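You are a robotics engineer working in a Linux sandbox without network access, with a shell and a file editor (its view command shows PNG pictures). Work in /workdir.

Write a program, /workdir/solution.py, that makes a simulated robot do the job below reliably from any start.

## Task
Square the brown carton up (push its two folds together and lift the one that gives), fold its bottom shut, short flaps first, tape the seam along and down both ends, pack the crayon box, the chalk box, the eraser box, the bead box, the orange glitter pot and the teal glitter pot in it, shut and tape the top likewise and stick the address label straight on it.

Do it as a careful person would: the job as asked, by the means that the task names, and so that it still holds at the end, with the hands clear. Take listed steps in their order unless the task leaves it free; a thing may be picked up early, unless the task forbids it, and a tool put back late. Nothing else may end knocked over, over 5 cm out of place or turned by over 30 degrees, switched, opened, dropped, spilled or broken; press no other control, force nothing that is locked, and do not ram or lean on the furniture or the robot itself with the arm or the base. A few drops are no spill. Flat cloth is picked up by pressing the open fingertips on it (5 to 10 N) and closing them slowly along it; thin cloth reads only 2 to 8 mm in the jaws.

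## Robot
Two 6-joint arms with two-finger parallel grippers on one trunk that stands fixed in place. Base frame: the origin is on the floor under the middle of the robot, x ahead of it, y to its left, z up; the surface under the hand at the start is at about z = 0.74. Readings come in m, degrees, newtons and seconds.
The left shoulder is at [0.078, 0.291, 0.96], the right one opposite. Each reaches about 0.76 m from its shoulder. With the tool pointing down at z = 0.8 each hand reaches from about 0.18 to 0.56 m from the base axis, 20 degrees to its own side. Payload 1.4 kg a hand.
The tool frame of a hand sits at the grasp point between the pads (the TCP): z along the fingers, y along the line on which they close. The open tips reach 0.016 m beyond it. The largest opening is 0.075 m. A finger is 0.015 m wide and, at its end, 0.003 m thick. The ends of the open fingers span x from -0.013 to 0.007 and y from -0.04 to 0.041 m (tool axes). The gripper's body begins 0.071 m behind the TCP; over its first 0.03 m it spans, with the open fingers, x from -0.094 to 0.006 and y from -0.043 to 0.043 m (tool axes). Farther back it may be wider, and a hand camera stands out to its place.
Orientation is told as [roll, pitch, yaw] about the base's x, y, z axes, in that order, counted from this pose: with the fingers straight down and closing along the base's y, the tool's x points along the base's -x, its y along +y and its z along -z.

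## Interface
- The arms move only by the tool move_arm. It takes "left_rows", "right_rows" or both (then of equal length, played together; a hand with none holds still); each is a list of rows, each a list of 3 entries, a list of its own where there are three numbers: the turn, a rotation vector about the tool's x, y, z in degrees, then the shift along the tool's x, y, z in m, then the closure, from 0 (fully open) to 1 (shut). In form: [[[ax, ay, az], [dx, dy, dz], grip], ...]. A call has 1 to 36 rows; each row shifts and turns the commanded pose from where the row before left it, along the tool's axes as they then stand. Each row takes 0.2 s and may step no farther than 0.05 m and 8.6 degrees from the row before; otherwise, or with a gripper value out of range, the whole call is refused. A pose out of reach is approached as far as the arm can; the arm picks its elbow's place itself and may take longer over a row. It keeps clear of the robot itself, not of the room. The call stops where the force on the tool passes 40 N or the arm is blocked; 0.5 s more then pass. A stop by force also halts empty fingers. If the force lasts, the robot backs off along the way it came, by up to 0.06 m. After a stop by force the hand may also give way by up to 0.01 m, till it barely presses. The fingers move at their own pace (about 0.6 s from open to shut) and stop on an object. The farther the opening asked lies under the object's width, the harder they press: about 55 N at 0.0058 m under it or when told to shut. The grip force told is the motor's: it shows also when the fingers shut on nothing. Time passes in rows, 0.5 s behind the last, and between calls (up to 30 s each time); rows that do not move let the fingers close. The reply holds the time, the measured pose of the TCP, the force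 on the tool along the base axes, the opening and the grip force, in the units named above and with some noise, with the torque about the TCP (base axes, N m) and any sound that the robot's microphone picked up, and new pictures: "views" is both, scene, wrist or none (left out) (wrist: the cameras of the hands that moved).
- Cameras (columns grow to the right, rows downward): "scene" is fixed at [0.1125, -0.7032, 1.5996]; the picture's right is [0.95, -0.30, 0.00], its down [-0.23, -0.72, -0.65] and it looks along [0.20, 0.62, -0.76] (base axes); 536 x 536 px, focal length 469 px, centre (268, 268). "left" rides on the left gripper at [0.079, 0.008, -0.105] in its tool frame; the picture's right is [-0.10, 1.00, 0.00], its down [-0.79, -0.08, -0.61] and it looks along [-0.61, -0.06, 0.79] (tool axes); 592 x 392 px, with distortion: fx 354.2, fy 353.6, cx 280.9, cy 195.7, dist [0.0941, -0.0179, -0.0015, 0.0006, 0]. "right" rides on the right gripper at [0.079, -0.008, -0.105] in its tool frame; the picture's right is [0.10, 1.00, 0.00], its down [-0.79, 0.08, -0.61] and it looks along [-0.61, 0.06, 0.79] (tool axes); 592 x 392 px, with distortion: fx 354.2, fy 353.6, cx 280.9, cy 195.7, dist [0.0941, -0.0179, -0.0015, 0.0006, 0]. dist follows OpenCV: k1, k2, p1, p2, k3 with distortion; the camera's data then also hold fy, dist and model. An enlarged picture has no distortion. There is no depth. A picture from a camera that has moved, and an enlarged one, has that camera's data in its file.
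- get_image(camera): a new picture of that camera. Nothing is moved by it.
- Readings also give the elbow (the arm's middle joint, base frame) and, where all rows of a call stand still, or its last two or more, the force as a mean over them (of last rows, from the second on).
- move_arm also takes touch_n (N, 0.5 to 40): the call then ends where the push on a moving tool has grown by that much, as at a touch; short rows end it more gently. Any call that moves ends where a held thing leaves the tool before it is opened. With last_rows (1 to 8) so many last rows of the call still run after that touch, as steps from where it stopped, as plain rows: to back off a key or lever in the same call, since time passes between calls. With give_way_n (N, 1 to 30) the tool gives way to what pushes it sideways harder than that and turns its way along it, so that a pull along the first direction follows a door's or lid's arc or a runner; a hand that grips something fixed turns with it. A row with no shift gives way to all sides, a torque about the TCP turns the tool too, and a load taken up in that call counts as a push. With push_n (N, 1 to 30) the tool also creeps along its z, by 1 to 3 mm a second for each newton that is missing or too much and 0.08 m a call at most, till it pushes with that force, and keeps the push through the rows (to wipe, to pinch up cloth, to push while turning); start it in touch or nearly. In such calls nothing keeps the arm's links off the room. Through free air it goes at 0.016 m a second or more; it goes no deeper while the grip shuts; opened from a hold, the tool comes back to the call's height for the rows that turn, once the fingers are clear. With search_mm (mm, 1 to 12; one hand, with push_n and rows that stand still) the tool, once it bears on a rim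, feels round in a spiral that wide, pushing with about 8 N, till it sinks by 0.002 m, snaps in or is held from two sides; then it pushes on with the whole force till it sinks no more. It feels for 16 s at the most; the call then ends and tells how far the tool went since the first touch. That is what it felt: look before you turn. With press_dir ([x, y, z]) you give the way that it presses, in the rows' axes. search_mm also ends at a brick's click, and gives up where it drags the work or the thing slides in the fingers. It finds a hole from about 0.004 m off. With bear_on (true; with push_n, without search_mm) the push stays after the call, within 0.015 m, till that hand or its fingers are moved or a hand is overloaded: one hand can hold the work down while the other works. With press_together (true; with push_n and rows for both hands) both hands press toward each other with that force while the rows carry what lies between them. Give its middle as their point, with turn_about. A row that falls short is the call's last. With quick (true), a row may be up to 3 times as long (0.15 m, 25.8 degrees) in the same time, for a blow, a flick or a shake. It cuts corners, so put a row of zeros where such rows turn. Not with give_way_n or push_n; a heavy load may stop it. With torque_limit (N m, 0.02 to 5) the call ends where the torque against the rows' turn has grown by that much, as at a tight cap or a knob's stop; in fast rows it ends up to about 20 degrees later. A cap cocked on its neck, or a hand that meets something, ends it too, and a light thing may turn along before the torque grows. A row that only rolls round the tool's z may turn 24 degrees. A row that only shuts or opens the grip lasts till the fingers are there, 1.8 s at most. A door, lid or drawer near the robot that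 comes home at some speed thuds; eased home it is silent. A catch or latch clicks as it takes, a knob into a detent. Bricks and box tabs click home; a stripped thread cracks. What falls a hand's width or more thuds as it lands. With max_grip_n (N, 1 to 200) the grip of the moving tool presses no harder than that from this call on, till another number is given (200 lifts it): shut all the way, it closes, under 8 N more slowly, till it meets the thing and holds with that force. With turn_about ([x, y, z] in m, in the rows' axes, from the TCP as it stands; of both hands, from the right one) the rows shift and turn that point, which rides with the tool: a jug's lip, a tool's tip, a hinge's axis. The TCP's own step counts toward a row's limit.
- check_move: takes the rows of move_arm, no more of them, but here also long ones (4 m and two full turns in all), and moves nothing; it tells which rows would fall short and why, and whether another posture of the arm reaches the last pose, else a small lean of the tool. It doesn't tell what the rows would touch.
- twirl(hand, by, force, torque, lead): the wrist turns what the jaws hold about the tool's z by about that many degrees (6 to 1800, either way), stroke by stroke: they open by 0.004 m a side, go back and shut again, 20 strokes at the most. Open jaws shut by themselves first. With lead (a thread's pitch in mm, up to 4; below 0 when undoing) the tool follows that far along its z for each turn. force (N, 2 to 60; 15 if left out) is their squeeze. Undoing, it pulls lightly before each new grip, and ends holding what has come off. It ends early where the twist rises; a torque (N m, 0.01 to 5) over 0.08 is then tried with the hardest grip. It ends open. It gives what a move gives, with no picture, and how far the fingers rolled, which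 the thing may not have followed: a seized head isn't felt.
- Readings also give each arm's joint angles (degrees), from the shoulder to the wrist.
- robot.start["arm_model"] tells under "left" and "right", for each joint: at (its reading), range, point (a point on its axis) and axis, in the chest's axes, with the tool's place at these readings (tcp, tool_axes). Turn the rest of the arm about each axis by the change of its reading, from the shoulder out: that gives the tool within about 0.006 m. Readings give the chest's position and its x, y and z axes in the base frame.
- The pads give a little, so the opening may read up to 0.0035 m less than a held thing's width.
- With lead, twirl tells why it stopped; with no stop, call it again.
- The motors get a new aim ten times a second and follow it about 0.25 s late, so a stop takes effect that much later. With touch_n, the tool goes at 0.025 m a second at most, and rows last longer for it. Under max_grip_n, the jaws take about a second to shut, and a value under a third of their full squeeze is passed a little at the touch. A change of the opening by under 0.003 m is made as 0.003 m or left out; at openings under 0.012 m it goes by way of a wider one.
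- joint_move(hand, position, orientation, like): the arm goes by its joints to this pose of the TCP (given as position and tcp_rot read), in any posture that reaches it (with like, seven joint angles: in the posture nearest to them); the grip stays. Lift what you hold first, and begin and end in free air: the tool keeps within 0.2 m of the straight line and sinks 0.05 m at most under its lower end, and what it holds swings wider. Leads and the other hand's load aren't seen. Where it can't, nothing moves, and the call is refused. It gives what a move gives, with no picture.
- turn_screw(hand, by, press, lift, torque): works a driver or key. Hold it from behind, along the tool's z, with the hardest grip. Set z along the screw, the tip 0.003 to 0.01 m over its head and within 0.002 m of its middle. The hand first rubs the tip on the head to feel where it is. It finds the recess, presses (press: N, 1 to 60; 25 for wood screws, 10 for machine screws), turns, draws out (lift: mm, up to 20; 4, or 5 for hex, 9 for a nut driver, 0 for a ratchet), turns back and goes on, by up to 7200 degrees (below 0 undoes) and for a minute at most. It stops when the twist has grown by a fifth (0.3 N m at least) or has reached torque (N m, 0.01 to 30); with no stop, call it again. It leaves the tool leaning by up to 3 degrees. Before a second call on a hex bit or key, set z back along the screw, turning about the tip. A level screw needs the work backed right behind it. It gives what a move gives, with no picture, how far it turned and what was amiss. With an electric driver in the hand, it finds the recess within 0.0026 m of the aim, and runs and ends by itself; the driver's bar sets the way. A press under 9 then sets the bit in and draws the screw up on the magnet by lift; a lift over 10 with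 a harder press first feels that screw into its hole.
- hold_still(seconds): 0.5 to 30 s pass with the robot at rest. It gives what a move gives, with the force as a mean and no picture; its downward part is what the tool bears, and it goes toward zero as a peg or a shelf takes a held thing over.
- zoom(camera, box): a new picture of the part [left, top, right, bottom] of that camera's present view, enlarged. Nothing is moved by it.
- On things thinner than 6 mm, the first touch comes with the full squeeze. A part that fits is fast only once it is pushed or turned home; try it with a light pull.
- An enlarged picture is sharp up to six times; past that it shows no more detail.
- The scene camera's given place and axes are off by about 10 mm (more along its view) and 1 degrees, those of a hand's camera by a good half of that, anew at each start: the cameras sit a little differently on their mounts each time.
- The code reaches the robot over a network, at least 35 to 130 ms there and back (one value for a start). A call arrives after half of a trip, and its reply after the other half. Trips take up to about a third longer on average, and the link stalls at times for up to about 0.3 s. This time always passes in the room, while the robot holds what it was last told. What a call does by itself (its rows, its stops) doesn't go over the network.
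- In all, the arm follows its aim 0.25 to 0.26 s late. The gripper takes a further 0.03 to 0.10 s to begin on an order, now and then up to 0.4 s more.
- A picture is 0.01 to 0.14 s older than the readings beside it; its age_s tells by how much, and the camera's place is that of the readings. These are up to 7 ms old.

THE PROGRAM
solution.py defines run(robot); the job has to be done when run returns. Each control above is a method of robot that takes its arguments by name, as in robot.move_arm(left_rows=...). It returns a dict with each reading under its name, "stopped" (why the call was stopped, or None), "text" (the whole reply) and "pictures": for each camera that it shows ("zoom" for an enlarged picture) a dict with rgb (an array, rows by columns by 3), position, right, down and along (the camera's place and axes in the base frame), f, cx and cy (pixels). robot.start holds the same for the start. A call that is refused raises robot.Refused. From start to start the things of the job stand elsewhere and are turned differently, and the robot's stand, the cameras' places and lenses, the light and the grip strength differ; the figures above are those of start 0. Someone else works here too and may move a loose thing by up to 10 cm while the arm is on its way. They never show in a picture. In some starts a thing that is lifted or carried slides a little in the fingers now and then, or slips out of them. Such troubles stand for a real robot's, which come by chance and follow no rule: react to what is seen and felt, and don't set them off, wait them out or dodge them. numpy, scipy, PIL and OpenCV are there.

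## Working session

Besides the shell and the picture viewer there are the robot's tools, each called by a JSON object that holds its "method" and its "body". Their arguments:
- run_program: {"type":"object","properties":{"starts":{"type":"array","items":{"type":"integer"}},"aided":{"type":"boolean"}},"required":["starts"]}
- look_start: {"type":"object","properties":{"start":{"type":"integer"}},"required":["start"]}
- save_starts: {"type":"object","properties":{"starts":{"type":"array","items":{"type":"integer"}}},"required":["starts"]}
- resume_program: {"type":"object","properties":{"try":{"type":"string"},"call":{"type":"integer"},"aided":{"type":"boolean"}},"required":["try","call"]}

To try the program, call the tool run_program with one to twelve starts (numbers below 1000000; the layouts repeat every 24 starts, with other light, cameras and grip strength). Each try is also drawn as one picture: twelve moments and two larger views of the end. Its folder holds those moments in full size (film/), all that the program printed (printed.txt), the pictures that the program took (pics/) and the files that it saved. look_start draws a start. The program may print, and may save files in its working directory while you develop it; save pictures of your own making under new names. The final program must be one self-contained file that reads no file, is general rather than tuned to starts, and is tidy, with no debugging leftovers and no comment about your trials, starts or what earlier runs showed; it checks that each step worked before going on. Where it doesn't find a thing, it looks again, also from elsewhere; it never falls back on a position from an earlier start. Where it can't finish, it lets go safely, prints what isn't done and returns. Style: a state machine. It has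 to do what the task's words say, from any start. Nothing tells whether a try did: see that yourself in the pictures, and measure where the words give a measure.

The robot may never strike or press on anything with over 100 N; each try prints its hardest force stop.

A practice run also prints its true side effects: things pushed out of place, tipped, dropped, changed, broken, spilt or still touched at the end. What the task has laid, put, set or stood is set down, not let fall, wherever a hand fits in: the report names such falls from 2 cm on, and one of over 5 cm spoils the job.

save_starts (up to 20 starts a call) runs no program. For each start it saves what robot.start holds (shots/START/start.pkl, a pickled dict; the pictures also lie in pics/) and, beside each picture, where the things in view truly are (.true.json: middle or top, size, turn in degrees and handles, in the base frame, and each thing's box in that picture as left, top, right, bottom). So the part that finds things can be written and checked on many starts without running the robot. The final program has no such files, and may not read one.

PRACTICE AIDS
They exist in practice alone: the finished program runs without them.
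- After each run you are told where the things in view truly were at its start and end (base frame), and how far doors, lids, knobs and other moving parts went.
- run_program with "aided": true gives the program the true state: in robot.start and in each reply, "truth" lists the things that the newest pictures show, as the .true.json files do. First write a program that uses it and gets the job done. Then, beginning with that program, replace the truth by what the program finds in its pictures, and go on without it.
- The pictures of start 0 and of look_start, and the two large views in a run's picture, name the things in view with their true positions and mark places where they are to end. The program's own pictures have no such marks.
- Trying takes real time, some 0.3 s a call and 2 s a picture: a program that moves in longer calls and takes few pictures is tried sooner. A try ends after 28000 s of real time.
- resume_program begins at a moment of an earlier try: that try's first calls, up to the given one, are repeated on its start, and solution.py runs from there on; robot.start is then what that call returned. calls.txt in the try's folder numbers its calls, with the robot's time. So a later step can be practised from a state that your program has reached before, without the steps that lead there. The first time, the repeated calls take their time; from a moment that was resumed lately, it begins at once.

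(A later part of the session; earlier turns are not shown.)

```bash
cd /workdir; wc -l src/*.py dev/devlib.py
```

```text
   159 src/a_head.py
   225 src/b_arm.py
   155 src/c_cam.py
   402 src/d_body.py
   172 src/e_flat.py
    71 src/f_carton.py
   179 src/g1_square.py
   187 src/g2_flaps.py
   156 src/g3_tape.py
    39 src/g4_turn.py
   172 src/g5_pack.py
   139 src/g6_label.py
   332 src/g7_see.py
   393 src/h_job.py
   137 dev/devlib.py
  2918 total
```

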